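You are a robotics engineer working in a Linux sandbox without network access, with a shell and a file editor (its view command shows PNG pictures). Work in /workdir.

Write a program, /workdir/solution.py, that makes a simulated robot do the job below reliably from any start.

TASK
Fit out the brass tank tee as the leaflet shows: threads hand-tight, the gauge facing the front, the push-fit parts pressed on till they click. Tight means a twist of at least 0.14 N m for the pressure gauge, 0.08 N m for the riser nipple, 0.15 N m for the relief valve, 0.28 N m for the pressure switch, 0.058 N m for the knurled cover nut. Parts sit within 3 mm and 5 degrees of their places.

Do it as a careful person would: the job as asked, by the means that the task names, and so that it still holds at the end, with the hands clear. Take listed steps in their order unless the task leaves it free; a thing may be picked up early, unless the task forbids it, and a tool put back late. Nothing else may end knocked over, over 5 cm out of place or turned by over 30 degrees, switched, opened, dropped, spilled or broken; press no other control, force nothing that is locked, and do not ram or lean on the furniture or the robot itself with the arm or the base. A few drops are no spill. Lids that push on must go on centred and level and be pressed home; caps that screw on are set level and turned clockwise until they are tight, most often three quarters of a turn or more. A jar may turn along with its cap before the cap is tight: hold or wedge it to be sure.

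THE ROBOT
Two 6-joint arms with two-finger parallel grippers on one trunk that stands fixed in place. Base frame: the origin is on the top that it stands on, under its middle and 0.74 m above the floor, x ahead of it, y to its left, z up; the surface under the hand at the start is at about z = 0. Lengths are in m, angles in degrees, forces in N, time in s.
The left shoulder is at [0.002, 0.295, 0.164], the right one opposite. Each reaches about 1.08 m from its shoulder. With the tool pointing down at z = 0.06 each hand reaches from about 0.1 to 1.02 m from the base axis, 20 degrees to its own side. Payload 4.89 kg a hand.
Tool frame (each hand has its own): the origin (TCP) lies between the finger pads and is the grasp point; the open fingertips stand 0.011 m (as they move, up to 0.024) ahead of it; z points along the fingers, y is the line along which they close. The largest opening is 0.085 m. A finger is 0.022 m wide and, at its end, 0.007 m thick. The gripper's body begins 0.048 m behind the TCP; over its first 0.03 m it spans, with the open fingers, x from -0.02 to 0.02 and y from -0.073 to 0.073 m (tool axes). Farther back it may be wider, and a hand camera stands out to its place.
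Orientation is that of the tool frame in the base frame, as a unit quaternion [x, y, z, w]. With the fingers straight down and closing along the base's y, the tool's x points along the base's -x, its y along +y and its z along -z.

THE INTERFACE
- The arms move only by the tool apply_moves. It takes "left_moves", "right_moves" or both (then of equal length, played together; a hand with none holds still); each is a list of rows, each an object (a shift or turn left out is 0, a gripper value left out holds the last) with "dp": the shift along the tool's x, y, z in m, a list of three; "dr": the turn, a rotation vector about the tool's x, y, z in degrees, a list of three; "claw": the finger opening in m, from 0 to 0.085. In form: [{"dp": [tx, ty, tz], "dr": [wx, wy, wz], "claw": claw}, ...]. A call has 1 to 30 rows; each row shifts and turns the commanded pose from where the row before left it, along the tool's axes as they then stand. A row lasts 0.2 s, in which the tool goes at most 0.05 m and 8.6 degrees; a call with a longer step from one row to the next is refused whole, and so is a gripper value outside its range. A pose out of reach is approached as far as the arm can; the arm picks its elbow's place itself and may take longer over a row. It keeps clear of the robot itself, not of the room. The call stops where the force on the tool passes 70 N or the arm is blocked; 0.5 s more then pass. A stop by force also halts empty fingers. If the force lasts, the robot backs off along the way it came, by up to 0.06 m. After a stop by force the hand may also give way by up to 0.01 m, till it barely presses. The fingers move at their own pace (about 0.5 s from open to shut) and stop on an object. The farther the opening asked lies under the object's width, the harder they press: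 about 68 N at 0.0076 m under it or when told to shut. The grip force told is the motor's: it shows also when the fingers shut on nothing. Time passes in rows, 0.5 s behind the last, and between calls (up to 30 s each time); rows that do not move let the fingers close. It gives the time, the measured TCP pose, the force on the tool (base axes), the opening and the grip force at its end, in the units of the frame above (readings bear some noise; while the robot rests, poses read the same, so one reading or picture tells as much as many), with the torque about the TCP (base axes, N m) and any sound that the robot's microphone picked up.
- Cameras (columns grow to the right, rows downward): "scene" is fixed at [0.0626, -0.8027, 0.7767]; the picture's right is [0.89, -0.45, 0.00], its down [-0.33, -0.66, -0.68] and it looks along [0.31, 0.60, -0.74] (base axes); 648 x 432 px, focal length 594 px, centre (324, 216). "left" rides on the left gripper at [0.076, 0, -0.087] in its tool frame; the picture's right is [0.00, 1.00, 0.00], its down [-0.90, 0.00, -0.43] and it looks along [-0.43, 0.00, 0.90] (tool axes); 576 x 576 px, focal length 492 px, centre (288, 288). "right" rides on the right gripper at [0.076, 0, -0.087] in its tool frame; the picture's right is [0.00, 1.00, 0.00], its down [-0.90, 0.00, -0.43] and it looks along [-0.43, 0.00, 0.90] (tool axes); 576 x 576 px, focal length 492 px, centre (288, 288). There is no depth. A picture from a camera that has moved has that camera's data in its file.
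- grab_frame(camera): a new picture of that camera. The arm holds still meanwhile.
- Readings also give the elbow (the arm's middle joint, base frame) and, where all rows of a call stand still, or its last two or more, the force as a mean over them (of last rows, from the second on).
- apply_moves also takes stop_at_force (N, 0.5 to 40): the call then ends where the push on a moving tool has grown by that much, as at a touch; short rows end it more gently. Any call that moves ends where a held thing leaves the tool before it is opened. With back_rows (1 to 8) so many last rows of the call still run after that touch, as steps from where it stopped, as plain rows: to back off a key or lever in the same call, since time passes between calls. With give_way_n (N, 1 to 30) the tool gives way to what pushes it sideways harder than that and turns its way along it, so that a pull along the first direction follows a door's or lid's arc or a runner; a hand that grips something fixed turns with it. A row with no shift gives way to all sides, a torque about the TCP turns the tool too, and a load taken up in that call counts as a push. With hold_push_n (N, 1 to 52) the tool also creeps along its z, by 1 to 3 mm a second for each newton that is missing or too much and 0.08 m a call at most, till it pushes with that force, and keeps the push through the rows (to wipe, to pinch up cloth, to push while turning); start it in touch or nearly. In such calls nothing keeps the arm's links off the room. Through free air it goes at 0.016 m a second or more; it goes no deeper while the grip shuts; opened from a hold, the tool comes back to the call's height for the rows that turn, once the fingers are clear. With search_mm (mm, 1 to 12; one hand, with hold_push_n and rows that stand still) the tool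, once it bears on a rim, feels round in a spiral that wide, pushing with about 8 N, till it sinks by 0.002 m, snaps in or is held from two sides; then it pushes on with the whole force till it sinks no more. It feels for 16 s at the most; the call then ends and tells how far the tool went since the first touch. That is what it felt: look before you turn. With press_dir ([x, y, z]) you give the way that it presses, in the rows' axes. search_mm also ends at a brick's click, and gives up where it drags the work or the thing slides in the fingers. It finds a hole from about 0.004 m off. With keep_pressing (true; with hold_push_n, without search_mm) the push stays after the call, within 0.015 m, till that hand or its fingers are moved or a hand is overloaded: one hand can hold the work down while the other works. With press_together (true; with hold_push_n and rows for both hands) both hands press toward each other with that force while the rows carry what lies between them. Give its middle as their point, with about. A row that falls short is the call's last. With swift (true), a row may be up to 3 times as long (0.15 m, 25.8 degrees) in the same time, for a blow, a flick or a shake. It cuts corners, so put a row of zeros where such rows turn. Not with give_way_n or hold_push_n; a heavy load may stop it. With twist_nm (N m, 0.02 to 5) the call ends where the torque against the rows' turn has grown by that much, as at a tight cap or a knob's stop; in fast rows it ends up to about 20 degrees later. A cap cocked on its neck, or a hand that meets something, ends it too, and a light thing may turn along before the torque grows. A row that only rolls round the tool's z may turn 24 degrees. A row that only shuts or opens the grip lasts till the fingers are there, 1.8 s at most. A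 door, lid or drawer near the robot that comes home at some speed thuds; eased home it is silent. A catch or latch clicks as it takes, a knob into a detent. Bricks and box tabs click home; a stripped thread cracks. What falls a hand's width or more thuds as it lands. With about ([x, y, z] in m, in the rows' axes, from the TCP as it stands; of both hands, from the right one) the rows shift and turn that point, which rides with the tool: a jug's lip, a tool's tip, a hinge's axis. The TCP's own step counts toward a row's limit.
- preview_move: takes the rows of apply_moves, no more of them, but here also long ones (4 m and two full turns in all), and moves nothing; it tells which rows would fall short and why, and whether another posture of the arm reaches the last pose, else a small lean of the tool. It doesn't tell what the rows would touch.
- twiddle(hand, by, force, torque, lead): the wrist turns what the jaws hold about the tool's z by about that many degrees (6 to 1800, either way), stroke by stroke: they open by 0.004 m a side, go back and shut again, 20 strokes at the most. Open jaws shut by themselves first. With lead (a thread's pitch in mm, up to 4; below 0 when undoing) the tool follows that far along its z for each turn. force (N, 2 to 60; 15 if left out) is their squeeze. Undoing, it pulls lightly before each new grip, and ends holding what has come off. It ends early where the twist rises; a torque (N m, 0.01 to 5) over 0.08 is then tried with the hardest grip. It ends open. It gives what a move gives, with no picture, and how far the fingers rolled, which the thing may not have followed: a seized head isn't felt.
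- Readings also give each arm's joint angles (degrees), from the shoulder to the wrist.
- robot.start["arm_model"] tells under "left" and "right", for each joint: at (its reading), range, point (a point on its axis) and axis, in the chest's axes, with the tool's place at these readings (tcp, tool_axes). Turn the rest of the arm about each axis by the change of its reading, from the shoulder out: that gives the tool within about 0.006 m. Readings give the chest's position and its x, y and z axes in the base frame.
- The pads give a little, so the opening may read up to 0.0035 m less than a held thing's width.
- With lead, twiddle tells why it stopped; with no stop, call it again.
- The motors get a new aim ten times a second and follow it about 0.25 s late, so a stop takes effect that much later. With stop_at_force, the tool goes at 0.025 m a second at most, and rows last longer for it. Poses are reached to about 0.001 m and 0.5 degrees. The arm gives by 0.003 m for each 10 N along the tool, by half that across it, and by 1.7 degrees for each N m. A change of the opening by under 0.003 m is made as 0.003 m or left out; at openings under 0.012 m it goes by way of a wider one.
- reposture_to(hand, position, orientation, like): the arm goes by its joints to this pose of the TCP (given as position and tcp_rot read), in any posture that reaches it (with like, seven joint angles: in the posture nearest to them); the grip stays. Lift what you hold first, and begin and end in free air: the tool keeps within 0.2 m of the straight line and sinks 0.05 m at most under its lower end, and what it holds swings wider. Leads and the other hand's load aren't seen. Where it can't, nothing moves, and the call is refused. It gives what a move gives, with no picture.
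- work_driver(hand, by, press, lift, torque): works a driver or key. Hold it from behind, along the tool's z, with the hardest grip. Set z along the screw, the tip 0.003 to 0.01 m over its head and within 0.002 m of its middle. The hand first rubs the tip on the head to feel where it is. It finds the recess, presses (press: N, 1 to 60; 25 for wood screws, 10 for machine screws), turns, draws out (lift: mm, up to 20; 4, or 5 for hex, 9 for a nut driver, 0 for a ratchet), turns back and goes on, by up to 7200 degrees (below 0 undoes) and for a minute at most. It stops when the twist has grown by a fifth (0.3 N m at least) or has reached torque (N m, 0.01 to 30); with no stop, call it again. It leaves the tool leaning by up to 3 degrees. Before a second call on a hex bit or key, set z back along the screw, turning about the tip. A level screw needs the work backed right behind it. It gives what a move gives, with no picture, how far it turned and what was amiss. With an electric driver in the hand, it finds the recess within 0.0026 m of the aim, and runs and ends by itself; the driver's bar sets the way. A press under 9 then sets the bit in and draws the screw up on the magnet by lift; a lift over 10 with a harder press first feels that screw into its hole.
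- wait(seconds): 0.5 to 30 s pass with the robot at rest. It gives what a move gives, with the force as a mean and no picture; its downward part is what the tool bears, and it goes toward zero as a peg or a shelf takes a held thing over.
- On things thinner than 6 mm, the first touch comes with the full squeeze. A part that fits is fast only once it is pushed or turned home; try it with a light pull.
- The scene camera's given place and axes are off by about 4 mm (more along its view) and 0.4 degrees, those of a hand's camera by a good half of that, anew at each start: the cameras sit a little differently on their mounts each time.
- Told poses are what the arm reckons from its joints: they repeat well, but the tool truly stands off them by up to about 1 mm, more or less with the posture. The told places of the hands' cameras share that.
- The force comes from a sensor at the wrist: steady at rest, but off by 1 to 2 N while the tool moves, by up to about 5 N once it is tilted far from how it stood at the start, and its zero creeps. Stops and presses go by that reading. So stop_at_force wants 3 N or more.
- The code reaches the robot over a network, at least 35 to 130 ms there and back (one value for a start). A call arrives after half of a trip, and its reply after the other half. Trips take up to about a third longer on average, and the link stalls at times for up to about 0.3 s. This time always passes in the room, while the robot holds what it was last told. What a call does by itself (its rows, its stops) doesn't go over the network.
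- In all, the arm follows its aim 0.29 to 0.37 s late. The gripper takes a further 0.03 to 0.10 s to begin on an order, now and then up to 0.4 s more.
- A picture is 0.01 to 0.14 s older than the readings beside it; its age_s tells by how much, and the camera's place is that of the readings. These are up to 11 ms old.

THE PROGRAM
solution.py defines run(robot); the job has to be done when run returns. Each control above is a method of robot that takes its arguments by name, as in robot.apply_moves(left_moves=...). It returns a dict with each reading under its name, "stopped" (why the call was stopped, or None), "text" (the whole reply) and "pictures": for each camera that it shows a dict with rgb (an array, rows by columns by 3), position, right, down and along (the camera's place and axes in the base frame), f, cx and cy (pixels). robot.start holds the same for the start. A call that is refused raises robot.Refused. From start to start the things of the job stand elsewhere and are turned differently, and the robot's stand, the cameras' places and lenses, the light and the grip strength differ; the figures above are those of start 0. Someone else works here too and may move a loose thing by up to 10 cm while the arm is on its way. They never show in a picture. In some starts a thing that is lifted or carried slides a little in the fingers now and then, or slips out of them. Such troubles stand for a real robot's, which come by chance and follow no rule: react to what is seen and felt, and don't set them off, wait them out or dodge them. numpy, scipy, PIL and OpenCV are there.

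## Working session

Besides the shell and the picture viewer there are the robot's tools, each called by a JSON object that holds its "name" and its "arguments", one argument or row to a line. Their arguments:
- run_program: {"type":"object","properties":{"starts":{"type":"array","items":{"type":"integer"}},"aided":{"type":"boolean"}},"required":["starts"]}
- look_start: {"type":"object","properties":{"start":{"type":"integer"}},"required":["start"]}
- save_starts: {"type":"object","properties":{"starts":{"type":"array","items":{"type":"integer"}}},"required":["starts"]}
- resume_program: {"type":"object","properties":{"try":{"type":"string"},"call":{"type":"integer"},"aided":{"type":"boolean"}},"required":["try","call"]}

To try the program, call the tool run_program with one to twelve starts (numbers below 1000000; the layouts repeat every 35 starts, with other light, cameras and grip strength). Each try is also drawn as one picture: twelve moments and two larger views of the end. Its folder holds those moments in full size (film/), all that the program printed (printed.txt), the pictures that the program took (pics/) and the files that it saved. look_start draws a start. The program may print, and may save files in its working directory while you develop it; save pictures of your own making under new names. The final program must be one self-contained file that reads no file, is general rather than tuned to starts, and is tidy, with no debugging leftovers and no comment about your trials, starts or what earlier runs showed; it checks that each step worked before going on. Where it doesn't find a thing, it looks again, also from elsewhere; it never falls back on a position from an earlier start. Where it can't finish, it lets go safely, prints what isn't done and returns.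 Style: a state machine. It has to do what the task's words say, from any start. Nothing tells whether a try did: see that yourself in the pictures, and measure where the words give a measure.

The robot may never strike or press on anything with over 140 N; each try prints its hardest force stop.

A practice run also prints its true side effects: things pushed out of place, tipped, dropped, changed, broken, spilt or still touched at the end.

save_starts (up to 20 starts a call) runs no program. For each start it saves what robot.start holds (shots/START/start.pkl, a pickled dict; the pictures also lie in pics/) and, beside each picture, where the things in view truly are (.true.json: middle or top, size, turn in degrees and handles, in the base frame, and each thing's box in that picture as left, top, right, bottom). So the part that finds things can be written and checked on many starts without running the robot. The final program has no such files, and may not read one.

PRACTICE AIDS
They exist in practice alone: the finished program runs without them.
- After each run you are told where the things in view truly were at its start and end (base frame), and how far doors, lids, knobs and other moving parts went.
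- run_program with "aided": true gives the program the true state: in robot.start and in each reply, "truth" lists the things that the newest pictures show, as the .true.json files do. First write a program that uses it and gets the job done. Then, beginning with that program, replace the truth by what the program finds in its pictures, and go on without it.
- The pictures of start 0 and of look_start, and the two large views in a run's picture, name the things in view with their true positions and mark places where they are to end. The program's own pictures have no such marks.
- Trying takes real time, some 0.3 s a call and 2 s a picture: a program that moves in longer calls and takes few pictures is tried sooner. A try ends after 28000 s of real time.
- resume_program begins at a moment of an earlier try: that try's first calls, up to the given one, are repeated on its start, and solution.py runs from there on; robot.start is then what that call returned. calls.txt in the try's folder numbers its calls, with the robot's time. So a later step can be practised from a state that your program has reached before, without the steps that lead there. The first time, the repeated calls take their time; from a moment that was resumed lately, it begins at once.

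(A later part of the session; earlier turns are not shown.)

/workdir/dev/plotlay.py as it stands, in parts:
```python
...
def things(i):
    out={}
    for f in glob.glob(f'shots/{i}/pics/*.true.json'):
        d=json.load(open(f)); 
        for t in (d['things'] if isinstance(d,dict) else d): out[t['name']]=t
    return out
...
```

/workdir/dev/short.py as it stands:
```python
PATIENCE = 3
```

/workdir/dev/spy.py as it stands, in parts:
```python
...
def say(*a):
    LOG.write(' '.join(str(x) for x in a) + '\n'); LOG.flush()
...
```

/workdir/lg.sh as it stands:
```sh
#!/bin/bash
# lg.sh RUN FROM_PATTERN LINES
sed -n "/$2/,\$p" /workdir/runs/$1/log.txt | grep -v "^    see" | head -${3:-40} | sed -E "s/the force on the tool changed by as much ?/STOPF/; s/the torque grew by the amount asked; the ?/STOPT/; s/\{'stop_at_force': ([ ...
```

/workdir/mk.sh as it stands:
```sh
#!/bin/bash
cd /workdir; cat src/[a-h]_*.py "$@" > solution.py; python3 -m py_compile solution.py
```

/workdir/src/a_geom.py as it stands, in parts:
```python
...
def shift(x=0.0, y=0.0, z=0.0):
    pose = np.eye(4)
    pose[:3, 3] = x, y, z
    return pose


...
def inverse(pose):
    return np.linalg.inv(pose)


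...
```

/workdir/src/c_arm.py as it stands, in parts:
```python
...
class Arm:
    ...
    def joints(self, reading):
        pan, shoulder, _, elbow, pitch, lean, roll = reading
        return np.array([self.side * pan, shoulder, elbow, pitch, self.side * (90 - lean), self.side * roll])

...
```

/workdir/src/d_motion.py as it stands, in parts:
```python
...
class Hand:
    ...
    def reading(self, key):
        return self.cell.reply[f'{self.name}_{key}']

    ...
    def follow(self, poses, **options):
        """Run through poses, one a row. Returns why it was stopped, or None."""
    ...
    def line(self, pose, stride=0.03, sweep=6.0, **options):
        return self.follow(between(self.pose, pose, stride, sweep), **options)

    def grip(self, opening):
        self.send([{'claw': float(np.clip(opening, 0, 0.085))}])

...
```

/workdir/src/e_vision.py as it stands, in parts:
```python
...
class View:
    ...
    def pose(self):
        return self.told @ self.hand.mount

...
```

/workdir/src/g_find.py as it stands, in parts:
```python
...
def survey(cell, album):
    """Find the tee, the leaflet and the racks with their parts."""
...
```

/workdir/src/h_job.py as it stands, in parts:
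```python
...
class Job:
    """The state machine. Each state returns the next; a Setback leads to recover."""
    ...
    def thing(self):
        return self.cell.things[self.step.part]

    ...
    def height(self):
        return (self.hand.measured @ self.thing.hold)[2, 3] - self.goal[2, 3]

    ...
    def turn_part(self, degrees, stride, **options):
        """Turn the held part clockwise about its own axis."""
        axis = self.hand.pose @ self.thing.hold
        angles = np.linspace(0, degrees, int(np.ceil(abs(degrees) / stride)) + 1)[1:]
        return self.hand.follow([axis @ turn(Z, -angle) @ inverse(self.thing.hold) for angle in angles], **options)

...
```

```bash
cd /workdir; ls runs | tail -12; ./lg.sh 024_start252 "^pick gauge" 140 190
```

```text
023_start0
023_start1
023_start21
023_start48
024_start108
024_start144
024_start180
024_start216
024_start252
024_start36
024_start48
024_start72
pick gauge right t=123 real=205
 fit 22 L0.45 s0.62 [1.2 1.1 0. ] [ 0. -0. 0.7] [265.8 239.7 29. ] y0.8  true [0.267,0.24,0.067] y0 t0 z0.029
 fit 23 L0.40 s0.55 [ 0.6 -0.2 0. ] [-0. -0. -0.7] [266.4 239.5 29. ] y0.0  true [0.267,0.24,0.067] y0 t0 z0.029
carry gauge right t=143 real=225
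 fit 24 L0.37 s0.56 [ 0.9 -0.3 0.6] [-0. -0. 0.] [317.4 73.9 141.8] y-0.0  true [0.317,0.074,0.179] y0 t1 z0.141
 fit 24 L0.37 s0.56 [1.9 0. 0.8] [-0.3 1.4 0. ] [317.1 72.9 141.6] y0.0 up[-0.01 -0.02 1. ] true [0.317,0.074,0.179] y0 t1 z0.141
insert gauge right t=145 real=230
 . r f4 p[0.3165,0.0753,0.1383] r-41.3 F[-0.8,-0.5,0.4] M0.01 w0.0226 STOPF
 . r f10 p[0.3165,0.0754,0.1383] r-41.3 F[-1.0,-0.1,1.5] M0.02 w0.0226 STOPF
 . r t0.12 p[0.3164,0.0754,0.1383] r-44.2 F[-0.4,0.8,0.4] M-0.04 w0.0226 STOPT
tighten gauge right t=153 real=238
 . r t0.28 p[0.3155,0.0748,0.1376] r166.3 F[-3.0,2.1,-2.8] M0.06 w0.0226 
 . r t0.28 p[0.3163,0.0748,0.1367] r166.0 F[-0.6,-0.3,0.4] M0.04 w0.0226 
 . r t0.28 p[0.3158,0.0753,0.1355] r166.1 F[-2.1,1.4,-0.2] M0.03 w0.0226 
 . r t0.28 p[0.3163,0.0746,0.1353] r166.0 F[-0.1,-0.5,-0.2] M0.02 w0.0226 
 . r t0.28 p[0.3156,0.075,0.1343] r166.3 F[-3.4,1.9,-0.2] M0.04 w0.0226 
 . r t0.28 p[0.3163,0.0753,0.1338] r116.0 F[-0.1,-0.2,-0.3] M0.09 w0.0226 
 . r t0.28 p[0.3164,0.0752,0.1338] r138.9 F[-0.5,0.1,-0.4] M0.04 w0.0226 STOPT
release gauge right t=230 real=305
check gauge right t=232 real=307
 fit 25 L0.24 s0.56 [0.1 0.4 0. ] [ 0. -0. 0.9] [316.5 74.9 72. ] y0.1  true [0.317,0.075,0.11] y0 t0 z0.072
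find nipple right t=232 real=308
choose_grip nipple right t=232 real=308
pick nipple right t=232 real=310
 fit 26 L0.53 s0.75 [ 0.6 -0.2 0. ] [-0. -0. 0.] [345.3 238.6 6. ] y0.1  true [0.346,0.24,0.057] y0 t0 z0.006
 fit 27 L0.60 s0.67 [0.6 1.2 0. ] [ 0. 0. -0.] [345.8 239.8 6. ] y0.1  true [0.346,0.24,0.057] y0 t0 z0.006
carry nipple right t=252 real=324
 fit 28 L0.73 s0.80 [ 0.4 0.1 -0.4] [-0. -0. 0.] [315.1 -10.8 142. ] y44.9  true [0.315,-0.01,0.192] y45 t0 z0.141
 fit 28 L0.75 s0.83 [ 0.3 0.1 -1.5] [-0. -0.8 0. ] [315.1 -10.7 143.1] y44.9 up[0.01 0.02 1. ] true [0.315,-0.01,0.192] y45 t0 z0.141
insert nipple right t=258 real=332
 . r f4 p[0.3162,-0.0105,0.1643] r-63.0 F[-0.9,-0.4,0.3] M0.0 w0.0137 STOPF
 . r f10 p[0.3161,-0.0105,0.1643] r-63.0 F[-0.8,-0.1,0.4] M0.0 w0.0137 STOPF
 . r t0.12 p[0.3161,-0.0104,0.1643] r-66.1 F[-0.7,0.1,-0.1] M0.02 w0.0137 STOPT
tighten nipple right t=266 real=340
 . r t0.22 p[0.3159,-0.0098,0.1637] r150.5 F[-0.2,9.0,-4.7] M0.01 w0.0137 
 . r t0.22 p[0.316,-0.0099,0.1636] r166.1 F[0.2,8.6,-3.9] M0.02 w0.0137 
 . r t0.22 p[0.3162,-0.0099,0.1632] r55.3 F[0.3,0.3,-2.5] M-0.01 w0.0137 
 . r t0.22 p[0.3157,-0.0101,0.1628] r166.1 F[0.0,0.2,-3.3] M0.01 w0.0137 
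 . r t0.22 p[0.3158,-0.0098,0.1618] r55.1 F[-0.1,0.1,-2.3] M0.01 w0.0137 
 . r t0.22 p[0.3161,-0.0097,0.1614] r165.9 F[2.1,4.7,-4.3] M0.03 w0.0137 
 . r t0.22 p[0.316,-0.01,0.1607] r-1.5 F[-0.1,0.3,-2.6] M0.04 w0.0133 
 . r t0.22 p[0.316,-0.01,0.1607] r18.8 F[-0.7,-0.4,0.1] M-0.12 w0.0133 STOPT
release nipple right t=334 real=414
check nipple right t=337 real=417
 fit 29 L0.72 s0.75 [-0.4 0.3 0. ] [-0. -0. -0.1] [315.9 -10.2 72. ] y46.7  true [0.316,-0.01,0.122] y44 t0 z0.072
find relief right t=337 real=418
choose_grip relief right t=337 real=418
pick relief left t=337 real=418
 fit 30 L0.46 s0.65 [2.4 0.9 0. ] [ 0. -0. 0.3] [427.1 239.8 29. ] y0.4  true [0.423,0.24,0.067] y0 t0 z0.029
 fit 31 L0.49 s0.59 [-0.5 -0.1 -0. ] [-0. -0. -0.4] [426.6 239.8 29. ] y0.0  true [0.423,0.24,0.067] y0 t0 z0.029
carry relief left t=351 real=433
 fit 32 L0.53 s0.70 [ 0.3 -0.5 0.6] [-0. -0. -0.6] [316. -96.4 142.1] y0.4  true [0.313,-0.096,0.18] y0 t0 z0.142
 fit 32 L0.52 s0.71 [ 0. -0.4 0.8] [-0.1 -0.3 -0.8] [316.4 -96.3 141.9] y0.5  true [0.313,-0.096,0.18] y0 t0 z0.142
insert relief left t=359 real=444
 . l f4 p[0.3173,-0.0954,0.1562] r49.3 F[0.7,0.8,-2.5] M0.01 w0.025 STOPF
 . l f10 p[0.3173,-0.0954,0.1562] r49.3 F[0.4,1.1,0.4] M0.0 w0.025 STOPF
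 . l t0.12 p[0.3173,-0.0953,0.1562] r52.2 F[0.6,0.6,-2.1] M-0.04 w0.025 STOPT
tighten relief left t=367 real=454
 . l t0.3 p[0.3155,-0.0946,0.1554] r-165.7 F[-0.7,5.1,-3.6] M0.03 w0.025 
 . l t0.3 p[0.3165,-0.0949,0.1535] r-87.2 F[0.2,0.2,-2.7] M-0.03 w0.025 
 . l t0.3 p[0.3166,-0.0954,0.1532] r-166.3 F[4.0,-1.1,-3.5] M0.03 w0.0254 
 . l t0.3 p[0.3163,-0.0951,0.1522] r-87.0 F[1.0,1.0,-0.5] M-0.03 w0.0254 
 . l t0.3 p[0.3164,-0.0951,0.1519] r-166.0 F[-2.7,2.9,-3.6] M0.01 w0.0254 
 . l t0.3 p[0.3158,-0.0954,0.1509] r-85.2 F[-0.3,-2.7,-0.1] M0.01 w0.025 
 . l t0.3 p[0.3157,-0.0953,0.1508] r-108.8 F[-3.1,-0.7,0.9] M0.09 w0.025 
 . l t0.3 p[0.3157,-0.0951,0.1507] r-130.7 F[1.0,0.4,-0.2] M-0.01 w0.025 STOPT
release relief left t=435 real=527
check relief left t=438 real=529
 fit 33 L0.51 s0.60 [ 0.4 -0.1 0. ] [ 0. -0. -0.] [316.7 -95.6 72. ] y-0.2  true [0.313,-0.095,0.109] y-1 t0 z0.072
find switch left t=438 real=531
choose_grip switch left t=438 real=531
pick switch left t=438 real=531
 fit 34 L0.53 s0.64 [ 1.4 -0.7 0. ] [ 0. 0. -0.4] [ 296.6 -340.7 20. ] y0.1  true [0.296,-0.34,0.064] y0 t0 z0.02
 fit 35 L0.45 s0.56 [-0.3 0.1 0. ] [ 0. -0. -0.4] [ 296.3 -340.6 20. ] y-0.3  true [0.296,-0.34,0.064] y0 t0 z0.02
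carry switch left t=455 real=545
 fit 36 L0.38 s0.63 [-0.4 0.1 0.7] [-0. 0. -0.] [316.2 -10.2 233.4] y2.3 up[0. 0.01 1. ] true [0.316,-0.01,0.277] y2 t0 z0.232
 fit 36 L0.39 s0.66 [-0.4 0.2 1.1] [-0.1 0.3 -0.1] [316.2 -10.2 233. ] y2.4 up[0. 0.01 1. ] true [0.316,-0.01,0.277] y2 t0 z0.232
insert switch left t=458 real=550
 . l f4 p[0.3163,-0.0099,0.2187] r-44.2 F[0.8,1.1,-2.6] M-0.07 w0.046 STOPF
 . l f10 p[0.3163,-0.0099,0.2187] r-44.2 F[0.5,1.1,-2.5] M-0.06 w0.046 STOPF
 . l t0.12 p[0.316,-0.0098,0.2188] r-34.5 F[1.7,0.5,-3.0] M-0.15 w0.046 
 . l {hold_push_n: 8,search_mm: 4} p[0.3162,-0.0099,0.2187] r-44.3 F[0.1,1.3,-2.1] M0.0 w0.046 it sank and bears again,or is held from [: [0.0001,-0.0001,0.0]]
 . l f10 p[0.3161,-0.0099,0.2187] r-44.3 F[1.0,0.6,-2.3] M0.0 w0.046 STOPF
 . l t0.12 p[0.3162,-0.0099,0.2188] r-34.5 F[0.3,0.8,-3.0] M-0.06 w0.046 
SETBACK insert it does not go in true [0.316,-0.01,0.212] y2 t0 z0.168
recover switch left t=480 real=567
lift switch left t=480 real=567
 . l f12 p[0.3163,-0.0099,0.2187] r-44.2 F[0.6,1.1,-4.3] M0.04 w0.046 STOPF
find switch None t=484 real=569
choose_grip switch None t=484 real=569
pick switch right t=484 real=569
 fit 37 L0.57 s0.70 [-0.6 0.6 -0. ] [ 0. -0. 0.1] [315.8 -9.6 169. ] y2.3  true [0.316,-0.01,0.212] y2 t0 z0.168
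 fit 38 L0.37 s0.64 [0.1 0.2 0. ] [ 0. -0. -0.2] [315.9 -9.4 169. ] y2.1  true [0.316,-0.01,0.212] y2 t0 z0.168
 . r {} p[0.3162,-0.0111,0.234] r-50.4 F[-2.4,-2.0,19.0] M0.02 w0.03 the force on the tool passed its limit a [stops so far: 1,the hardest at 99 N]
carry switch right t=504 real=584
 . r {} p[0.316,-0.0113,0.2762] r-50.3 F[-0.6,0.5,-0.1] M0.0 w0.0043 the held thing left the tool; the comman [stops so far: 1,the hardest at 99 N]
SETBACK carry the switch slipped out of the fingers true [0.316,-0.01,0.212] y2 t0 z0.168
recover switch right t=505 real=585
 . r {} p[0.3161,-0.0113,0.2761] r-50.3 F[-0.7,0.2,-0.1] M0.0 w0.0722 [stops so far: 1,the hardest at 99 N]
 . r {} p[0.3163,-0.0107,0.3618] r-50.3 F[-0.4,0.1,-0.2] M0.0 w0.0722 [stops so far: 1,the hardest at 99 N]
find switch None t=509 real=586
 . r {} p[0.2914,-0.0648,0.4145] r-75.4 F[-0.2,0.1,0.0] M0.0 w0.0722 [stops so far: 1,the hardest at 99 N]
 . r {} p[0.5103,-0.1179,0.1659] r-65.8 F[-0.3,0.0,-0.1] M0.03 w0.0722 [stops so far: 1,the hardest at 99 N]
 . r {} p[0.4175,-0.0097,0.1316] r-119.6 F[0.2,0.1,0.1] M0.02 w0.0722 [stops so far: 1,the hardest at 99 N]
 . r {} p[0.5185,-0.0112,0.1661] r-149.2 F[-0.5,0.3,0.0] M0.0 w0.0722 [stops so far: 1,the hardest at 99 N]
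 . r {} p[0.506,-0.0862,0.1656] r-123.8 F[-0.1,0.2,-0.1] M0.01 w0.0722 [stops so far: 1,the hardest at 99 N]
 . r {} p[0.5062,-0.0862,0.2] r-123.9 F[-0.2,-0.1,-0.5] M0.01 w0.0722 [stops so far: 1,the hardest at 99 N]
 . r {} p[0.341,0.0246,0.2024] r5.4 F[4.6,0.4,0.8] M0.18 w0.0725 the force on the tool passed its limit a [stops so far: 2,the hardest at 118 N]
 . r {} p[0.2575,0.0304,0.2004] r24.5 F[-0.4,0.1,0.4] M-0.01 w0.0753 [heard: thud,stops so far: 2,the hardest at 118 N]
 . r {} p[0.2579,0.026,0.1335] r21.6 F[-0.6,0.3,0.3] M0.01 w0.0753 [stops so far: 2,the hardest at 118 N]
 . r {} p[0.2586,0.0256,0.2807] r21.5 F[-0.4,0.2,-0.5] M-0.03 w0.0753 [stops so far: 2,the hardest at 118 N]
 . r {} p[0.4383,0.0071,0.2804] r37.1 F[-0.7,-0.4,-0.1] M0.01 w0.0753 [stops so far: 2,the hardest at 118 N]
 . r {} p[0.438,0.0069,0.1329] r37.0 F[-0.4,0.1,0.1] M0.0 w0.0753 [stops so far: 2,the hardest at 118 N]
 . r {} p[0.4372,0.0064,0.2001] r37.0 F[-0.7,-0.2,-0.2] M-0.01 w0.0753 [stops so far: 2,the hardest at 118 N]
 . r {} p[0.5203,0.1065,0.1999] r136.8 F[-0.1,-0.5,-0.1] M0.04 w0.0753 [stops so far: 2,the hardest at 118 N]
 . r {} p[0.5205,0.1062,0.1269] r136.7 F[0.0,-0.2,-0.2] M0.05 w0.0753 [stops so far: 2,the hardest at 118 N]
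 . r {} p[0.5208,0.1064,0.1999] r136.7 F[-0.2,-0.3,-0.4] M0.03 w0.0753 [stops so far: 2,the hardest at 118 N]
 . r {} p[0.488,0.0431,0.1996] r98.8 F[-0.2,-0.3,-0.2] M0.02 w0.0753 [stops so far: 2,the hardest at 118 N]
 . r {} p[0.4881,0.0433,0.1593] r98.9 F[0.0,0.1,0.3] M0.02 w0.0753 [stops so far: 2,the hardest at 118 N]
 . r {} p[0.515,0.0049,0.1464] r28.4 F[-0.6,0.2,0.2] M0.03 w0.0753 [stops so far: 2,the hardest at 118 N]
 . r {} p[0.4866,-0.0886,0.1408] r25.5 F[0.2,0.1,0.2] M0.01 w0.0753 [stops so far: 2,the hardest at 118 N]
 . l {} p[0.5663,0.1411,0.1756] r-116.7 F[-0.4,2.1,-1.8] M0.08 w0.0725 [stops so far: 2,the hardest at 118 N]
 . l {} p[0.529,0.3048,0.2306] r-41.6 F[0.3,0.7,-0.1] M-0.02 w0.0725 [stops so far: 2,the hardest at 118 N]
 . l {} p[0.4261,0.2783,0.4141] r55.0 F[-0.8,1.6,-1.2] M0.02 w0.0725 [stops so far: 2,the hardest at 118 N]
 . r {} p[0.3501,-0.4505,0.4141] r-28.7 F[-0.1,0.4,0.0] M0.03 w0.0753 [stops so far: 2,the hardest at 118 N]
 . r {} p[0.1977,-0.2778,0.4148] r-45.2 F[0.1,0.2,-0.2] M0.02 w0.0753 [stops so far: 2,the hardest at 118 N]
 . l {} p[0.1943,0.1154,0.1469] r64.7 F[-0.2,0.5,-0.7] M0.01 w0.0725 [stops so far: 2,the hardest at 118 N]
 . l {} p[0.1927,0.1366,0.1518] r61.2 F[0.1,1.0,-1.0] M0.0 w0.0725 [stops so far: 2,the hardest at 118 N]
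 located switch 55 [200.7 120.6 4.4] y-4.1 up[ 0.02 -0.45 0.89] true [0.2,0.14,0.044] y-4 t30 z-0.016
choose_grip switch None t=638 real=850
pick switch right t=638 real=850
 . r {} p[0.1981,-0.2778,0.4148] r-45.2 F[0.1,-0.2,-0.5] M0.01 w0.0725 [stops so far: 2,the hardest at 118 N]
 . l {} p[0.4153,0.3158,0.3562] r-0.1 F[0.1,0.3,-0.4] M-0.02 w0.0725 [stops so far: 2,the hardest at 118 N]
 . r {} p[0.2024,0.1944,0.1478] r-16.0 F[0.5,-0.4,0.1] M0.01 w0.0725 [stops so far: 2,the hardest at 118 N]
 fit 56 L0.70 s0.75 [-1.4 -0.9 1. ] [-0.9 0.8 -0.8] [199.2 119.7 5.4] y-4.5 up[ 0. -0.47 0.88] true [0.2,0.14,0.044] y-4 t30 z-0.016
 . r f8 p[0.2022,0.1552,0.0721] r-16.7 F[0.4,-0.3,-0.2] M0.02 w0.0725 [stops so far: 2,the hardest at 118 N]
 fit 57 L0.57 s0.71 [-0.2 1.5 0.1] [ 0.5 0. -0.4] [199. 121.3 5.5] y-4.9 up[ 0. -0.46 0.89] true [0.2,0.14,0.044] y-4 t30 z-0.016
 . r f8 p[0.2018,0.1565,0.0721] r-16.6 F[0.0,-0.5,0.1] M0.02 w0.0725 [stops so far: 2,the hardest at 118 N]
 . r {} p[0.2017,0.1566,0.0728] r-16.4 F[0.3,0.5,-0.2] M-0.01 w0.0152 [stops so far: 2,the hardest at 118 N]
SETBACK pick the fingers did not get it true [0.2,0.14,0.044] y-5 t30 z-0.016
```

```bash
cd /workdir; for s in 36 72 108; do echo == $s; ./lg.sh 024_start$s "^carry gauge" 34 170 | grep -v "t0.28.* $" ; done
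```

```text
== 36
carry gauge right t=198 real=282
 fit 31 L0.40 s0.54 [ 0.3 0.2 -0.4] [0. 0. 0.] [317.4 74.8 142.1] y-0.2  true [0.317,0.076,0.18] y0 t0 z0.142
 fit 31 L0.42 s0.57 [ 1.2 0.1 -0.8] [0. 0.8 0.1] [317.5 74. 142.5] y-0.3 up[ 0. -0.02 1. ] true [0.317,0.076,0.18] y0 t0 z0.142
insert gauge right t=200 real=286
 . r f4 p[0.3168,0.0749,0.1371] r-41.1 F[-1.0,-0.7,-1.7] M0.01 w0.0228 STOPF
 . r f10 p[0.3167,0.0752,0.1362] r-41.1 F[-0.5,-0.1,0.7] M0.0 w0.0228 STOPF
 . r t0.12 p[0.3168,0.0752,0.1362] r-51.1 F[-0.5,-0.1,0.1] M0.0 w0.0228 
 . r {hold_push_n: 8,search_mm: 4} p[0.3168,0.0737,0.1367] r-42.4 F[0.1,0.6,-0.6] M0.0 w0.0228 it sank and bears again,or is held from [: [-0.0001,-0.0015,0.0004]]
 . r f10 p[0.3168,0.0739,0.1366] r-42.4 F[-0.1,0.4,0.3] M-0.01 w0.0228 STOPF
 . r t0.12 p[0.3165,0.0739,0.1367] r-52.3 F[0.3,0.5,0.5] M-0.01 w0.0228 
SETBACK insert it does not go in true [0.316,0.075,0.114] y1 t1 z0.076
recover gauge right t=222 real=307
lift gauge right t=222 real=307
 . r f4 p[0.2662,0.24,0.0895] r-28.3 F[0.2,0.7,-0.8] M0.02 w0.0228 STOPF
find gauge None t=238 real=322
choose_grip gauge None t=238 real=322
pick gauge right t=238 real=323
 fit 32 L0.50 s0.64 [0.4 0.4 0. ] [ 0. 0. -0.] [266.6 240.1 28.9] y-0.2  true [0.266,0.24,0.067] y0 t0 z0.029
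 fit 33 L0.39 s0.53 [-0. -0.2 0. ] [-0. -0. -0.2] [266.6 239.9 28.9] y-0.4  true [0.266,0.24,0.067] y0 t0 z0.029
carry gauge right t=249 real=334
 fit 34 L0.41 s0.56 [ 0.1 0.1 -0.3] [-0. 0. 0.] [316.9 74.9 141.9] y-0.2  true [0.317,0.075,0.18] y0 t0 z0.141
 fit 34 L0.42 s0.57 [ 1. 0. -0.4] [0. 0.9 0.1] [316.9 74.1 142. ] y-0.2 up[-0. -0.02 1. ] true [0.317,0.075,0.18] y0 t0 z0.141
insert gauge right t=251 real=339
 . r f4 p[0.3167,0.075,0.1368] r-41.2 F[-0.6,-0.2,0.0] M0.01 w0.0228 STOPF
 . r f10 p[0.3167,0.075,0.1368] r-41.2 F[-0.7,-0.2,0.3] M0.0 w0.0228 STOPF
 . r t0.12 p[0.3167,0.0751,0.1368] r-44.1 F[-0.3,0.5,0.6] M-0.03 w0.0228 STOPT
tighten gauge right t=259 real=349
 . r t0.28 p[0.3166,0.0752,0.1332] r139.3 F[0.2,0.6,-0.1] M-0.02 w0.0232 STOPT
== 72
carry gauge right t=164 real=228
 fit 25 L0.38 s0.57 [-0.5 0.1 0.4] [ 0. 0. -0.] [267.5 24.3 141.4] y-0.3  true [0.267,0.025,0.179] y0 t0 z0.141
 fit 25 L0.38 s0.56 [-0.3 0. 0.5] [ 0.1 0.4 -0. ] [267.6 24.1 141.3] y-0.3 up[ 0. -0.01 1. ] true [0.267,0.025,0.179] y0 t0 z0.141
insert gauge right t=166 real=232
 . r f4 p[0.2671,0.0242,0.1401] r-40.6 F[-0.4,-0.1,-1.0] M0.01 w0.0228 STOPF
 . r f10 p[0.2669,0.0243,0.1377] r-40.6 F[-0.1,0.4,0.4] M0.05 w0.0228 STOPF
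 . r t0.12 p[0.2671,0.0242,0.1377] r-50.5 F[0.2,0.0,0.1] M0.05 w0.0228 
 . r {hold_push_n: 8,search_mm: 4} p[0.2664,0.0224,0.1382] r-41.8 F[0.2,1.7,0.0] M0.02 w0.0228 it sank and bears again,or is held from [: [-0.0005,-0.0017,0.0005]]
 . r f10 p[0.2666,0.0226,0.1382] r-41.8 F[0.3,0.5,0.7] M0.02 w0.0228 STOPF
 . r t0.12 p[0.2665,0.0228,0.1381] r-51.9 F[0.0,0.6,-0.4] M0.01 w0.0228 
SETBACK insert it does not go in true [0.267,0.024,0.114] y1 t1 z0.076
recover gauge right t=188 real=256
lift gauge right t=188 real=256
 . r f4 p[0.2171,0.1895,0.091] r-26.5 F[0.4,0.0,0.8] M0.04 w0.0228 STOPF
find gauge None t=204 real=272
choose_grip gauge None t=204 real=272
pick gauge right t=204 real=272
 fit 26 L0.47 s0.66 [0.1 0.1 0. ] [ 0. -0. 0.] [217.1 190.3 29.6] y-0.3  true [0.217,0.191,0.067] y0 t0 z0.029
 fit 27 L0.37 s0.54 [-0.1 0. -0. ] [0. 0. 0.3] [216.9 190.3 29.6] y-0.1  true [0.217,0.191,0.067] y0 t0 z0.029
carry gauge right t=214 real=281
 fit 28 L0.38 s0.57 [ 0.3 -0.3 -0.3] [-0. 0. -0.] [268. 24.4 143. ] y0.2  true [0.268,0.025,0.179] y0 t0 z0.141
 fit 28 L0.39 s0.58 [ 1.2 -0.1 -1.1] [-0.1 0.6 -0.1] [267.9 23.5 143.8] y0.3 up[-0. -0.01 1. ] true [0.268,0.025,0.179] y0 t0 z0.141
insert gauge right t=217 real=285
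 . r f4 p[0.2672,0.025,0.1417] r-40.7 F[0.4,0.1,-1.2] M0.06 w0.0228 STOPF
 . r f10 p[0.2665,0.0241,0.1386] r-40.7 F[0.3,0.0,0.2] M0.05 w0.0228 STOPF
 . r t0.12 p[0.2666,0.0242,0.1386] r-43.7 F[-0.3,0.3,-0.2] M0.02 w0.0232 STOPT
tighten gauge right t=225 real=293
 . r t0.28 p[0.2665,0.0247,0.1349] r139.8 F[0.0,-0.6,-0.2] M-0.05 w0.0232 STOPT
== 108
carry gauge right t=135 real=215
 fit 22 L0.31 s0.53 [1. 0.2 0.3] [-0. -0. 0.] [266. 24.9 142.5] y-0.7  true [0.266,0.026,0.175] y0 t1 z0.137
 fit 22 L0.34 s0.55 [3.4 0.4 0.8] [-0.2 3.1 0.1] [265.8 22.5 142. ] y-0.8 up[-0.01 -0.05 1. ] true [0.266,0.026,0.175] y0 t1 z0.137
insert gauge right t=137 real=220
 . r f4 p[0.2662,0.0252,0.1428] r-40.6 F[2.2,-3.6,-5.4] M0.04 w0.0228 STOPF
 . r f10 p[0.2662,0.0263,0.1431] r-40.5 F[0.0,-0.5,1.0] M0.03 w0.0228 STOPF
 . r {hold_push_n: 8,search_mm: 4} p[0.2663,0.0272,0.1433] r-40.3 F[-2.3,-8.0,9.6] M0.0 w0.0228 [: [0.0003,0.0006,0.0002]]
 . r f10 p[0.2666,0.0273,0.1434] r-40.4 F[-2.0,-3.2,1.5] M0.03 w0.0228 STOPF
SETBACK insert it does not go in true [0.267,0.026,0.115] y0 t2 z0.076
recover gauge right t=162 real=247
lift gauge right t=162 real=247
 . r f4 p[0.2161,0.1914,0.0959] r-26.2 F[0.4,0.1,0.8] M0.03 w0.0228 STOPF
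find gauge None t=177 real=261
choose_grip gauge None t=177 real=261
pick gauge right t=177 real=261
 fit 23 L0.44 s0.67 [-0.3 -0.7 0. ] [-0. 0. -0.4] [215.7 189.7 34.6] y-0.7  true [0.216,0.191,0.067] y0 t0 z0.029
 fit 24 L0.25 s0.46 [ 0.3 0.3 -0. ] [ 0. 0. -0.2] [216. 190. 34.6] y-0.9  true [0.216,0.191,0.067] y0 t0 z0.029
SETBACK pick the gauge is no longer where it was true [0.216,0.191,0.067] y0 t0 z0.029
recover gauge right t=185 real=269
find gauge None t=188 real=271
 . r {} p[0.2217,-0.6283,0.2685] r100.0 F[0.5,-2.0,-0.9] M-0.03 w0.0488 the arm was blocked (upper arm on someth [stops so far: 1]
 . r {} p[0.2231,-0.6323,0.2643] r100.9 F[0.3,-0.2,0.8] M-0.02 w0.0488 the arm was blocked (upper arm on someth [stops so far: 2]
 . r {} p[0.2375,-0.6402,0.189] r92.8 F[-0.7,-0.7,1.5] M0.01 w0.0488 [stops so far: 2]
 . l {} p[0.4609,-0.0109,0.3636] r-59.3 F[1.1,0.0,-0.1] M-0.04 w0.0851 [stops so far: 2]
 . r {} p[0.3762,-0.4589,0.3303] r-88.6 F[0.5,-0.4,-0.1] M-0.02 w0.0488 [stops so far: 2]
 . r {} p[0.3816,-0.4135,0.3631] r-121.1 F[0.2,-0.7,-0.7] M-0.02 w0.0488 [stops so far: 2]
 . l {} p[0.1975,0.2504,0.1599] r-64.6 F[0.6,-0.6,0.3] M0.02 w0.0851 [stops so far: 2]
 . r {} p[0.399,-0.4281,0.3621] r-93.0 F[0.7,0.3,-0.5] M0.0 w0.0488 [stops so far: 2]
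 . r {} p[0.4518,-0.1781,0.1533] r-80.5 F[0.2,-0.5,-0.5] M-0.01 w0.0488 [stops so far: 2]
 . r {} p[0.4992,-0.5146,0.363] r-124.4 F[0.3,0.1,-0.3] M-0.01 w0.0488 [stops so far: 2]
 . r {} p[0.3568,-0.4689,0.3626] r-132.8 F[0.4,-0.2,0.1] M0.01 w0.0488 [stops so far: 2]
 . l {} p[0.2051,0.2469,0.16] r-64.6 F[0.4,0.0,0.5] M0.02 w0.0851 [stops so far: 2]
 . r {} p[0.0952,-0.0753,0.1533] r-125.2 F[0.9,-0.3,0.3] M-0.02 w0.0488 [stops so far: 2]
 . r {} p[-0.1804,-0.2575,0.3558] r145.0 F[0.3,0.7,-0.2] M0.01 w0.0488 [stops so far: 2]
```

```bash
cd /workdir; cat dev/trust.py; cat > dev/exp_catch.py <<'EOF'

# ---- experiment: when does a thread catch?
def _insert(job):
    hand = job.hand; rng = np.random.default_rng(1); fails = 0
    tool = job.goal @ inverse(job.thing.hold)
    def z(): return f'{job.height() * 1000:.1f}'
    def probe(deg=-10):
        r = hand.joints[5]; s = job.turn_part(deg, 1, twist_nm=0.12); return bool(s), f'{hand.joints[5] - r:.1f}'
    for k in range(30):
        off = rng.uniform(-0.0008, 0.0008, 2); t = shift(*off) @ tool; out = [k, 'AB'[k % 2], (off * 1000).round(1)]
        hand.line(shift(z=0.014) @ t, 0.01)
        if k % 2 == 0:
            hand.line(shift(z=-0.01) @ t, 0.002, stop_at_force=4); out += ['f4', z()]
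            hand.line(shift(z=-job.height() - 0.005) @ hand.pose, 0.002, stop_at_force=10); out += ['f10', z()]
        else:
            hand.follow([hand.pose] * 12, hold_push_n=8); out += ['h8', z(), hand.reading('ft_force')]
        start = hand.pose
        ok, a = probe(); out += ['probe', ok, a]
        if not ok and job.height() < 0.0065:
            hand.line(start); fails += 1
            for remedy in [('fwd', 'push', 'up'), ('push', 'up', 'fwd'), ('up', 'fwd', 'push')][fails % 3]:
                if remedy == 'fwd':
                    job.turn_part(20, 2); ok, a = probe(-30)
                elif remedy == 'push':
                    hand.follow([hand.pose] * 8, hold_push_n=15); ok, a = probe()
                else:
                    hand.line(shift(z=0.003) @ hand.pose); hand.line(shift(z=-0.01) @ hand.pose, 0.002, stop_at_force=4); ok, a = probe()
                out += ['|', remedy, z(), ok, a]
                if ok: break
                hand.line(start)
        s = hand.line(shift(z=0.012) @ hand.pose, 0.002, stop_at_force=25); out += ['lift', 'fast' if s else 'free', z()]
        if s:
            job.turn_part(-6, 1, twist_nm=0.2); s = hand.line(shift(z=0.012) @ hand.pose, 0.002, stop_at_force=35); out += ['lift', 'fast' if s else 'free', z()]
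        say('CYCLE', *out)
        if s: break
    job.steps.clear(); return None
_insert.__name__ = 'insert'
Job.insert = _insert
_old_look = Job.look_around
def _look(job):
    for hand in job.cell.hands: hand.grip(0.085)
    survey(job.cell, job.album); job.surveyed = True
    if job.cell.things['tee'].pose[0, 3] < 0.29: job.steps[:] = job.steps[2:]
    return job.find
Job.look_around = _look
EOF
./mk.sh dev/spy.py dev/short.py dev/exp_catch.py
```

```text
PATIENCE = 2
@wrapped(Job, 'carry')
def _(old, job):
    global HINT
    hold = job.thing.hold; keep, HINT = HINT, 0
    r = old(job); HINT = keep; job.thing.hold = hold; return r
@wrapped(G, 'track')
def _(old, cell, thing, hand):
    global HINT
    keep, HINT = HINT, 0.05; pose = thing.pose
    old(cell, thing, hand); HINT = keep
    if JOB[0].now == 'check': thing.pose = pose
```

{"name": "run_program", "arguments": {
  "starts": [36,72,48],
  "aided": true
}}

```text
start 36: the program ran to its end; ended at 514 s after 255 calls; force stops 0; side effects: tt gauge is still touched; picture: runs/025_start36/film.png
truly, at the start (base frame, m): switch cover middle [0.368, -0.483, 0.026], turned -74.0 degrees; pressure gauge middle [0.266, 0.24, 0.067], turned -90.0 degrees; relief valve middle [0.423, 0.24, 0.067], turned -90.0 degrees; riser nipple middle [0.346, 0.24, 0.057], turned -90.0 degrees; pressure switch middle [0.296, -0.34, 0.064], turned -90.0 degrees; knurled cover nut middle [0.438, -0.264, 0.008], turned -61.0 degrees; push-fit ball valve middle [0.547, 0.218, 0.019], turned -117.0 degrees; blue pipe stub middle [0.411, -0.34, 0.061], turned -90.0 degrees; push-fit end cap middle [0.422, 0.009, 0.016], turned 33.0 degrees; leaflet middle [0.578, -0.143, 0.133], turned -92.0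 degrees
truly, at the end (base frame, m): switch cover middle [0.368, -0.483, 0.026], turned -74.0 degrees; pressure gauge middle [0.316, 0.075, 0.126], turned -87.0 degrees; relief valve middle [0.423, 0.24, 0.067], turned -90.0 degrees; riser nipple middle [0.346, 0.24, 0.057], turned -90.0 degrees; pressure switch middle [0.296, -0.34, 0.064], turned -90.0 degrees; push-fit ball valve middle [0.547, 0.218, 0.019], turned -117.0 degrees; blue pipe stub middle [0.411, -0.34, 0.061], turned -90.0 degrees; push-fit end cap middle [0.422, 0.009, 0.016], turned 33.0 degrees; leaflet middle [0.578, -0.143, 0.133], turned -92.0 degrees

start 72: the program ran to its end; ended at 381 s after 195 calls; force stops 0; side effects: tt relief is still touched; picture: runs/025_start72/film.png
truly, at the start (base frame, m): switch cover middle [0.042, -0.16, 0.026], turned 55.0 degrees; pressure gauge middle [0.216, 0.19, 0.067], turned -90.0 degrees; relief valve middle [0.373, 0.19, 0.067], turned -90.0 degrees; riser nipple middle [0.296, 0.19, 0.057], turned -90.0 degrees; pressure switch middle [0.246, -0.39, 0.064], turned -90.0 degrees; knurled cover nut middle [0.34, -0.519, 0.008], turned 102.0 degrees; push-fit ball valve middle [0.121, 0.037, 0.019], turned 169.0 degrees; blue pipe stub middle [0.361, -0.39, 0.061], turned -90.0 degrees; push-fit end cap middle [0.291, 0.308, 0.016], turned -51.0 degrees; leaflet middle [0.601, -0.069, 0.133], turned -74.0 degrees
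truly, at the end (base frame, m): switch cover middle [0.042, -0.16, 0.026], turned 55.0 degrees; pressure gauge middle [0.216, 0.19, 0.067], turned -90.0 degrees; relief valve middle [0.263, -0.145, 0.126], turned -90.0 degrees; riser nipple middle [0.296, 0.19, 0.057], turned -90.0 degrees; pressure switch middle [0.246, -0.39, 0.064], turned -90.0 degrees; knurled cover nut middle [0.34, -0.519, 0.008], turned 102.0 degrees; push-fit ball valve middle [0.121, 0.037, 0.019], turned 169.0 degrees; blue pipe stub middle [0.361, -0.39, 0.061], turned -90.0 degrees; push-fit end cap middle [0.291, 0.308, 0.016], turned -51.0 degrees; leaflet middle [0.601, -0.069, 0.133], turned -74.0 degrees

start 48: the program ran to its end; ended at 434 s after 214 calls; force stops 0; side effects: tt gauge is still touched; picture: runs/025_start48/film.png
truly, at the start (base frame, m): switch cover middle [0.434, -0.549, 0.026], turned -174.0 degrees; pressure gauge middle [0.266, 0.14, 0.067], turned -90.0 degrees; relief valve middle [0.423, 0.14, 0.067], turned -90.0 degrees; riser nipple middle [0.346, 0.14, 0.057], turned -90.0 degrees; pressure switch middle [0.296, -0.44, 0.064], turned -90.0 degrees; push-fit ball valve middle [0.192, 0.315, 0.019], turned 85.0 degrees; blue pipe stub middle [0.411, -0.44, 0.061], turned -90.0 degrees; push-fit end cap middle [0.091, 0.007, 0.016], turned 59.0 degrees; leaflet middle [0.563, -0.145, 0.133], turned -71.0 degrees
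truly, at the end (base frame, m): switch cover middle [0.434, -0.549, 0.026], turned -174.0 degrees; pressure gauge middle [0.316, -0.025, 0.126], turned -90.0 degrees; relief valve middle [0.423, 0.14, 0.067], turned -90.0 degrees; riser nipple middle [0.346, 0.14, 0.057], turned -90.0 degrees; pressure switch middle [0.296, -0.44, 0.064], turned -90.0 degrees; knurled cover nut middle [0.21, -0.288, 0.008], turned 160.0 degrees; push-fit ball valve middle [0.192, 0.315, 0.019], turned 85.0 degrees; blue pipe stub middle [0.411, -0.44, 0.061], turned -90.0 degrees; push-fit end cap middle [0.091, 0.007, 0.016], turned 59.0 degrees; leaflet middle [0.563, -0.145, 0.133], turned -71.0 degrees
```

```bash
cd /workdir; for s in 36 72 48; do echo == $s; grep -E "CYCLE|SETBACK" runs/025_start$s/log.txt | sed -E 's/CYCLE //; s/ +/ /g; s/True/Y/g; s/False/N/g; s/\[[-0-9. ,]+,[-0-9. ,]+\] //' ; done
```

```text
== 36
0 A [0. 0.7] f4 4.8 f10 3.6 probe N -10.1 | push 3.5 N -9.9 | up 3.7 N -9.7 | fwd 3.5 N -29.9 lift free 15.4
1 B [-0.6 0.7] h8 7.7 probe N -9.6 lift free 16.8
2 A [-0.3 -0.1] f4 3.6 f10 3.6 probe N -9.9 | up 5.8 N -10.0 | fwd 4.0 N -30.0 | push 3.8 N -9.9 lift free 9.3
3 B [ 0.5 -0.1] h8 3.8 probe Y -3.1 lift free 15.8
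4 A [ 0.1 -0.8] f4 4.3 f10 4.3 probe Y -0.1 lift free 16.0
5 B [0.4 0.1] h8 4.0 probe Y -0.1 lift free 16.1
6 A [-0.3 0.5] f4 4.2 f10 4.2 probe Y -0.1 lift free 16.5
7 B [-0.3 -0.1] h8 4.2 probe Y -0.1 lift free 16.0
8 A [-0.6 -0.2] f4 4.4 f10 4.2 probe N -10.0 | fwd 4.3 N -29.7 | push 4.2 N -9.9 | up 4.4 N -10.0 lift free 15.8
9 B [-0.5 -0.4] h8 4.5 probe Y -3.1 lift free 16.3
10 A [ 0.4 -0.4] f4 4.8 f10 4.8 probe Y -0.2 lift free 16.7
11 B [-0. 0.8] h8 4.6 probe Y -0.1 lift free 16.7
12 A [0.7 0.4] f4 4.6 f10 4.6 probe Y -0.1 lift free 16.7
13 B [ 0.1 -0.4] h8 4.6 probe Y -0.1 lift free 16.9
14 A [-0.5 0.8] f4 7.2 f10 4.6 probe Y -0.1 lift free 16.7
15 B [ 0. -0.6] h8 4.9 probe Y -0.2 lift free 16.5
16 A [0.2 0.4] f4 4.7 f10 4.8 probe Y -0.1 lift free 16.9
17 B [0.2 0.7] h8 4.8 probe Y -0.2 lift free 16.6
18 A [-0.7 0. ] f4 6.4 f10 4.8 probe N -9.8 | push 4.8 N -9.6 | up 4.9 N -9.8 | fwd 5.0 N -29.3 lift free 17.0
19 B [-0.1 -0.7] h8 4.9 probe Y -3.0 lift free 17.0
20 A [0.2 0.6] f4 5.3 f10 5.3 probe Y -0.1 lift free 16.9
21 B [ 0.1 -0.4] h8 5.3 probe Y 0.0 lift free 17.3
22 A [0.5 0. ] f4 5.4 f10 5.4 probe Y -0.1 lift free 17.1
23 B [0. 0.4] h8 5.3 probe Y -0.1 lift free 17.5
24 A [-0.6 0.5] f4 7.6 f10 5.6 probe Y -0.1 lift free 17.2
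25 B [0.3 0.5] h8 5.5 probe Y -0.1 lift free 17.4
26 A [-0.5 0.5] f4 5.7 f10 5.7 probe Y -0.1 lift free 17.7
27 B [-0.5 -0.7] h8 6.1 probe Y -0.1 lift free 17.6
28 A [0.6 0.6] f4 8.2 f10 6.1 probe N -10.4 | up 6.2 N -9.8 | fwd 6.1 N -29.7 | push 6.0 N -9.8 lift free 11.8
29 B [ 0.6 -0. ] h8 6.0 probe Y -3.0 lift free 18.3
== 72
0 A [0. 0.7] f4 5.2 f10 5.2 probe Y -3.0 lift free 17.0
1 B [-0.6 0.7] h8 5.4 probe Y -0.2 lift free 17.2
2 A [-0.3 -0.1] f4 5.6 f10 5.6 probe Y 0.0 lift free 17.3
3 B [ 0.5 -0.1] h8 5.6 probe Y -0.1 lift free 17.7
4 A [ 0.1 -0.8] f4 6.2 f10 6.2 probe N -9.5 | push 6.1 N -10.0 | up 6.1 N -9.8 | fwd 6.7 N -29.8 lift free 18.3
5 B [0.4 0.1] h8 6.2 probe Y -3.0 lift free 18.1
6 A [-0.3 0.5] f4 6.6 f10 6.6 probe Y -0.2 lift free 18.3
7 B [-0.3 -0.1] h8 6.2 probe Y -0.3 lift free 18.5
8 A [-0.6 -0.2] f4 6.8 f10 6.8 probe Y 0.0 lift free 18.5
9 B [-0.5 -0.4] h8 6.6 probe Y 0.0 lift free 18.6
10 A [ 0.4 -0.4] f4 6.8 f10 6.8 probe Y -0.1 lift free 18.9
11 B [-0. 0.8] h8 7.0 probe Y 0.0 lift free 18.8
12 A [0.7 0.4] f4 7.0 f10 7.0 probe Y 0.0 lift free 19.2
13 B [ 0.1 -0.4] h8 6.9 probe Y -0.1 lift free 18.8
14 A [-0.5 0.8] f4 7.3 f10 7.3 probe Y 0.0 lift free 19.1
15 B [ 0. -0.6] h8 7.3 probe Y 0.0 lift free 19.3
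16 A [0.2 0.4] f4 7.6 f10 7.6 probe Y 0.0 lift free 19.5
17 B [0.2 0.7] h8 7.9 probe Y -0.1 lift free 19.7
18 A [-0.7 0. ] f4 8.1 f10 8.1 probe Y -0.1 lift free 20.2
19 B [-0.1 -0.7] h8 8.2 probe Y 0.0 lift free 20.0
20 A [0.2 0.6] f4 8.4 f10 8.4 probe Y 0.0 lift free 20.4
21 B [ 0.1 -0.4] h8 8.5 probe Y -0.1 lift free 20.9
22 A [0.5 0. ] f4 8.6 f10 8.6 probe Y -0.1 lift free 20.5
23 B [0. 0.4] h8 8.8 probe Y 0.0 lift free 20.2
24 A [-0.6 0.5] f4 9.0 f10 9.0 probe Y -0.1 lift free 20.8
25 B [0.3 0.5] h8 9.3 probe Y -0.1 lift free 21.2
26 A [-0.5 0.5] f4 9.4 f10 9.4 probe Y -0.2 lift free 21.5
27 B [-0.5 -0.7] h8 9.7 probe Y 0.0 lift free 21.2
28 A [0.6 0.6] f4 9.6 f10 9.6 probe Y 0.0 lift free 21.7
29 B [ 0.6 -0. ] h8 9.8 probe Y 0.0 lift free 21.6
== 48
0 A [0. 0.7] f4 4.4 f10 4.4 probe Y -3.1 lift free 16.2
1 B [-0.6 0.7] h8 4.3 probe Y 0.0 lift free 16.1
2 A [-0.3 -0.1] f4 4.5 f10 4.5 probe Y -0.1 lift free 16.7
3 B [ 0.5 -0.1] h8 4.6 probe Y -0.1 lift free 16.4
4 A [ 0.1 -0.8] f4 5.1 f10 5.1 probe N -9.8 | push 5.0 N -9.8 | up 5.1 N -9.6 | fwd 5.1 N -29.8 lift free 16.7
5 B [0.4 0.1] h8 5.1 probe Y -2.9 lift free 17.3
6 A [-0.3 0.5] f4 6.2 f10 5.1 probe N -9.9 | up 5.3 N -9.8 | fwd 5.3 N -29.8 | push 5.2 N -9.9 lift free 11.2
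7 B [-0.3 -0.1] h8 5.2 probe Y -3.1 lift free 16.8
8 A [-0.6 -0.2] f4 5.4 f10 5.4 probe Y -0.1 lift free 17.1
9 B [-0.5 -0.4] h8 5.5 probe Y -0.1 lift free 17.3
10 A [ 0.4 -0.4] f4 5.5 f10 5.5 probe Y 0.0 lift free 17.6
11 B [-0. 0.8] h8 5.7 probe Y -0.1 lift free 17.2
12 A [0.7 0.4] f4 5.7 f10 5.7 probe Y -0.1 lift free 17.5
13 B [ 0.1 -0.4] h8 5.8 probe Y -0.1 lift free 17.9
14 A [-0.5 0.8] f4 6.2 f10 6.2 probe Y 0.0 lift free 17.9
15 B [ 0. -0.6] h8 6.2 probe Y -0.1 lift free 18.5
16 A [0.2 0.4] f4 6.2 f10 6.2 probe N -9.8 | fwd 6.2 N -29.9 | push 6.3 N -10.0 | up 6.3 N -9.7 lift free 18.4
17 B [0.2 0.7] h8 6.3 probe Y -2.9 lift free 18.3
18 A [-0.7 0. ] f4 6.7 f10 6.7 probe Y -0.2 lift free 18.6
19 B [-0.1 -0.7] h8 6.7 probe Y -0.1 lift free 18.9
20 A [0.2 0.6] f4 7.0 f10 6.8 probe N -9.9 lift free 18.9
21 B [ 0.1 -0.4] h8 6.9 probe Y -0.1 lift free 19.0
22 A [0.5 0. ] f4 7.2 f10 7.2 probe Y -0.1 lift free 19.0
23 B [0. 0.4] h8 7.1 probe Y -0.1 lift free 19.2
24 A [-0.6 0.5] f4 7.5 f10 7.2 probe N -9.4 lift free 19.1
25 B [0.3 0.5] h8 7.5 probe Y -0.1 lift free 19.2
26 A [-0.5 0.5] f4 9.0 f10 7.3 probe N -9.7 lift free 19.3
27 B [-0.5 -0.7] h8 7.7 probe Y -0.1 lift free 19.4
28 A [0.6 0.6] f4 7.6 f10 7.6 probe Y -0.1 lift free 19.9
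29 B [ 0.6 -0. ] h8 7.8 probe Y 0.0 lift free 19.8
```

```bash
cd /workdir; grep -h "search_mm" runs/*/log.txt | sed -E 's/.*w0\.[0-9]+ //; s/\[.*//' | sort | uniq -c; grep -h -A3 "search_mm" runs/024_start108/calls.txt | cut -c1-400 | head; grep -rh "first touch" runs/*/printed.txt | sed -E 's/[-0-9.]+/N/g' | cut -c1-260 | sort | uniq -c | sort -rn | head; ./lg.sh 024_start72 "^insert nut" 40 150
```

```text
      3  
     12 it sank and bears again, or is held from 
insert nut right t=856 real=894
 . r f4 p[0.2662,-0.0604,0.2772] r-65.9 F[-0.7,0.2,0.4] M0.02 w0.0148 STOPF
 . r f10 p[0.2663,-0.0603,0.2772] r-65.9 F[-0.9,0.2,1.0] M0.02 w0.0148 STOPF
 . r t0.12 p[0.2663,-0.0603,0.2773] r-69.8 F[0.1,0.6,-0.5] M0.04 w0.0148 STOPT
tighten nut right t=864 real=901
 . r t0.12 p[0.2662,-0.0598,0.2766] r150.5 F[0.0,4.4,-3.6] M0.01 w0.0148 
 . r t0.12 p[0.2663,-0.0598,0.2765] r166.2 F[0.1,4.0,-3.6] M0.03 w0.0148 
 . r t0.12 p[0.266,-0.0599,0.2755] r55.5 F[0.1,0.2,-0.7] M0.01 w0.016 
 . r t0.12 p[0.2659,-0.0597,0.2754] r166.2 F[0.2,0.7,-0.1] M0.01 w0.016 
 . r t0.12 p[0.2664,-0.06,0.2756] r-130.4 F[-0.2,0.4,-0.8] M0.03 w0.0156 
 . r t0.12 p[0.2663,-0.0604,0.2753] r-19.9 F[-0.4,0.5,-0.4] M0.03 w0.0156 
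 . r t0.12 p[0.2662,-0.0601,0.2751] r90.7 F[-0.6,0.4,-1.0] M0.02 w0.0156 
 . r t0.12 p[0.2664,-0.0601,0.275] r165.4 F[0.2,0.6,-0.9] M0.05 w0.0152 
 . r t0.12 p[0.2661,-0.0597,0.2753] r-54.0 F[-0.2,0.6,-0.2] M0.04 w0.0152 
 . r t0.12 p[0.2661,-0.0597,0.275] r57.9 F[0.3,0.7,-0.6] M0.05 w0.0152 
 . r t0.12 p[0.2661,-0.0599,0.2746] r165.7 F[0.3,0.6,-1.0] M0.0 w0.0148 
 . r t0.12 p[0.2661,-0.0605,0.2741] r-54.0 F[-0.4,-0.6,-0.4] M0.02 w0.016 
 . r t0.12 p[0.2657,-0.0595,0.2736] r58.1 F[-3.1,-0.6,-0.7] M0.02 w0.016 
 . r t0.12 p[0.2665,-0.0597,0.2735] r166.1 F[-0.2,3.9,-0.7] M0.01 w0.016 
 . r t0.12 p[0.2659,-0.0599,0.2736] r-55.3 F[0.0,-2.2,-0.5] M0.02 w0.0156 
 . r t0.12 p[0.2658,-0.0596,0.2734] r55.0 F[-0.3,0.1,-0.3] M0.02 w0.0156 
 . r t0.12 p[0.2661,-0.0594,0.2731] r165.9 F[-0.2,1.0,-0.7] M0.04 w0.0152 
 . r t0.12 p[0.2662,-0.0602,0.272] r-54.3 F[-0.1,-0.1,-0.5] M0.02 w0.0156 
 . r t0.12 p[0.2661,-0.06,0.2718] r57.8 F[-0.2,0.4,-4.4] M0.02 w0.0156 
 . r t0.12 p[0.2661,-0.0599,0.2719] r97.8 F[-0.1,0.3,-0.3] M-0.1 w0.0148 STOPT
 . r t0.12 p[0.2661,-0.0599,0.2718] r100.8 F[-0.7,0.7,-0.4] M-0.1 w0.0148 STOPT
release nut right t=1040 real=1103
check nut right t=1044 real=1106
 fit 64 L0.37 s0.72 [-1.3 1.1 -0. ] [-0. -0. 0.] [265.9 -59. 246. ] y139.0  true [0.266,-0.06,0.252] y-38 t0 z0.244
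find valve right t=1044 real=1107
choose_grip valve right t=1044 real=1107
SETBACK choose_grip no grip reaches it true [0.121,0.037,0.019] y-101 t90 z-0.011
recover valve right t=1044 real=1108
find valve None t=1048 real=1110
 located valve 66 [135.7 76.7 18.1] y-103.0 up[-0.29 0.96 -0.01] true [0.121,0.037,0.019] y-101 t90 z-0.011
choose_grip valve None t=1066 real=1139
SETBACK choose_grip no grip reaches it true [0.121,0.037,0.019] y-101 t90 z-0.011
recover valve None t=1066 real=1139
find valve None t=1066 real=1139
 located valve 68 [135.4 76.5 17.7] y-101.9 up[-0.26 0.97 -0. ] true [0.121,0.037,0.019] y-101 t90 z-0.011
```

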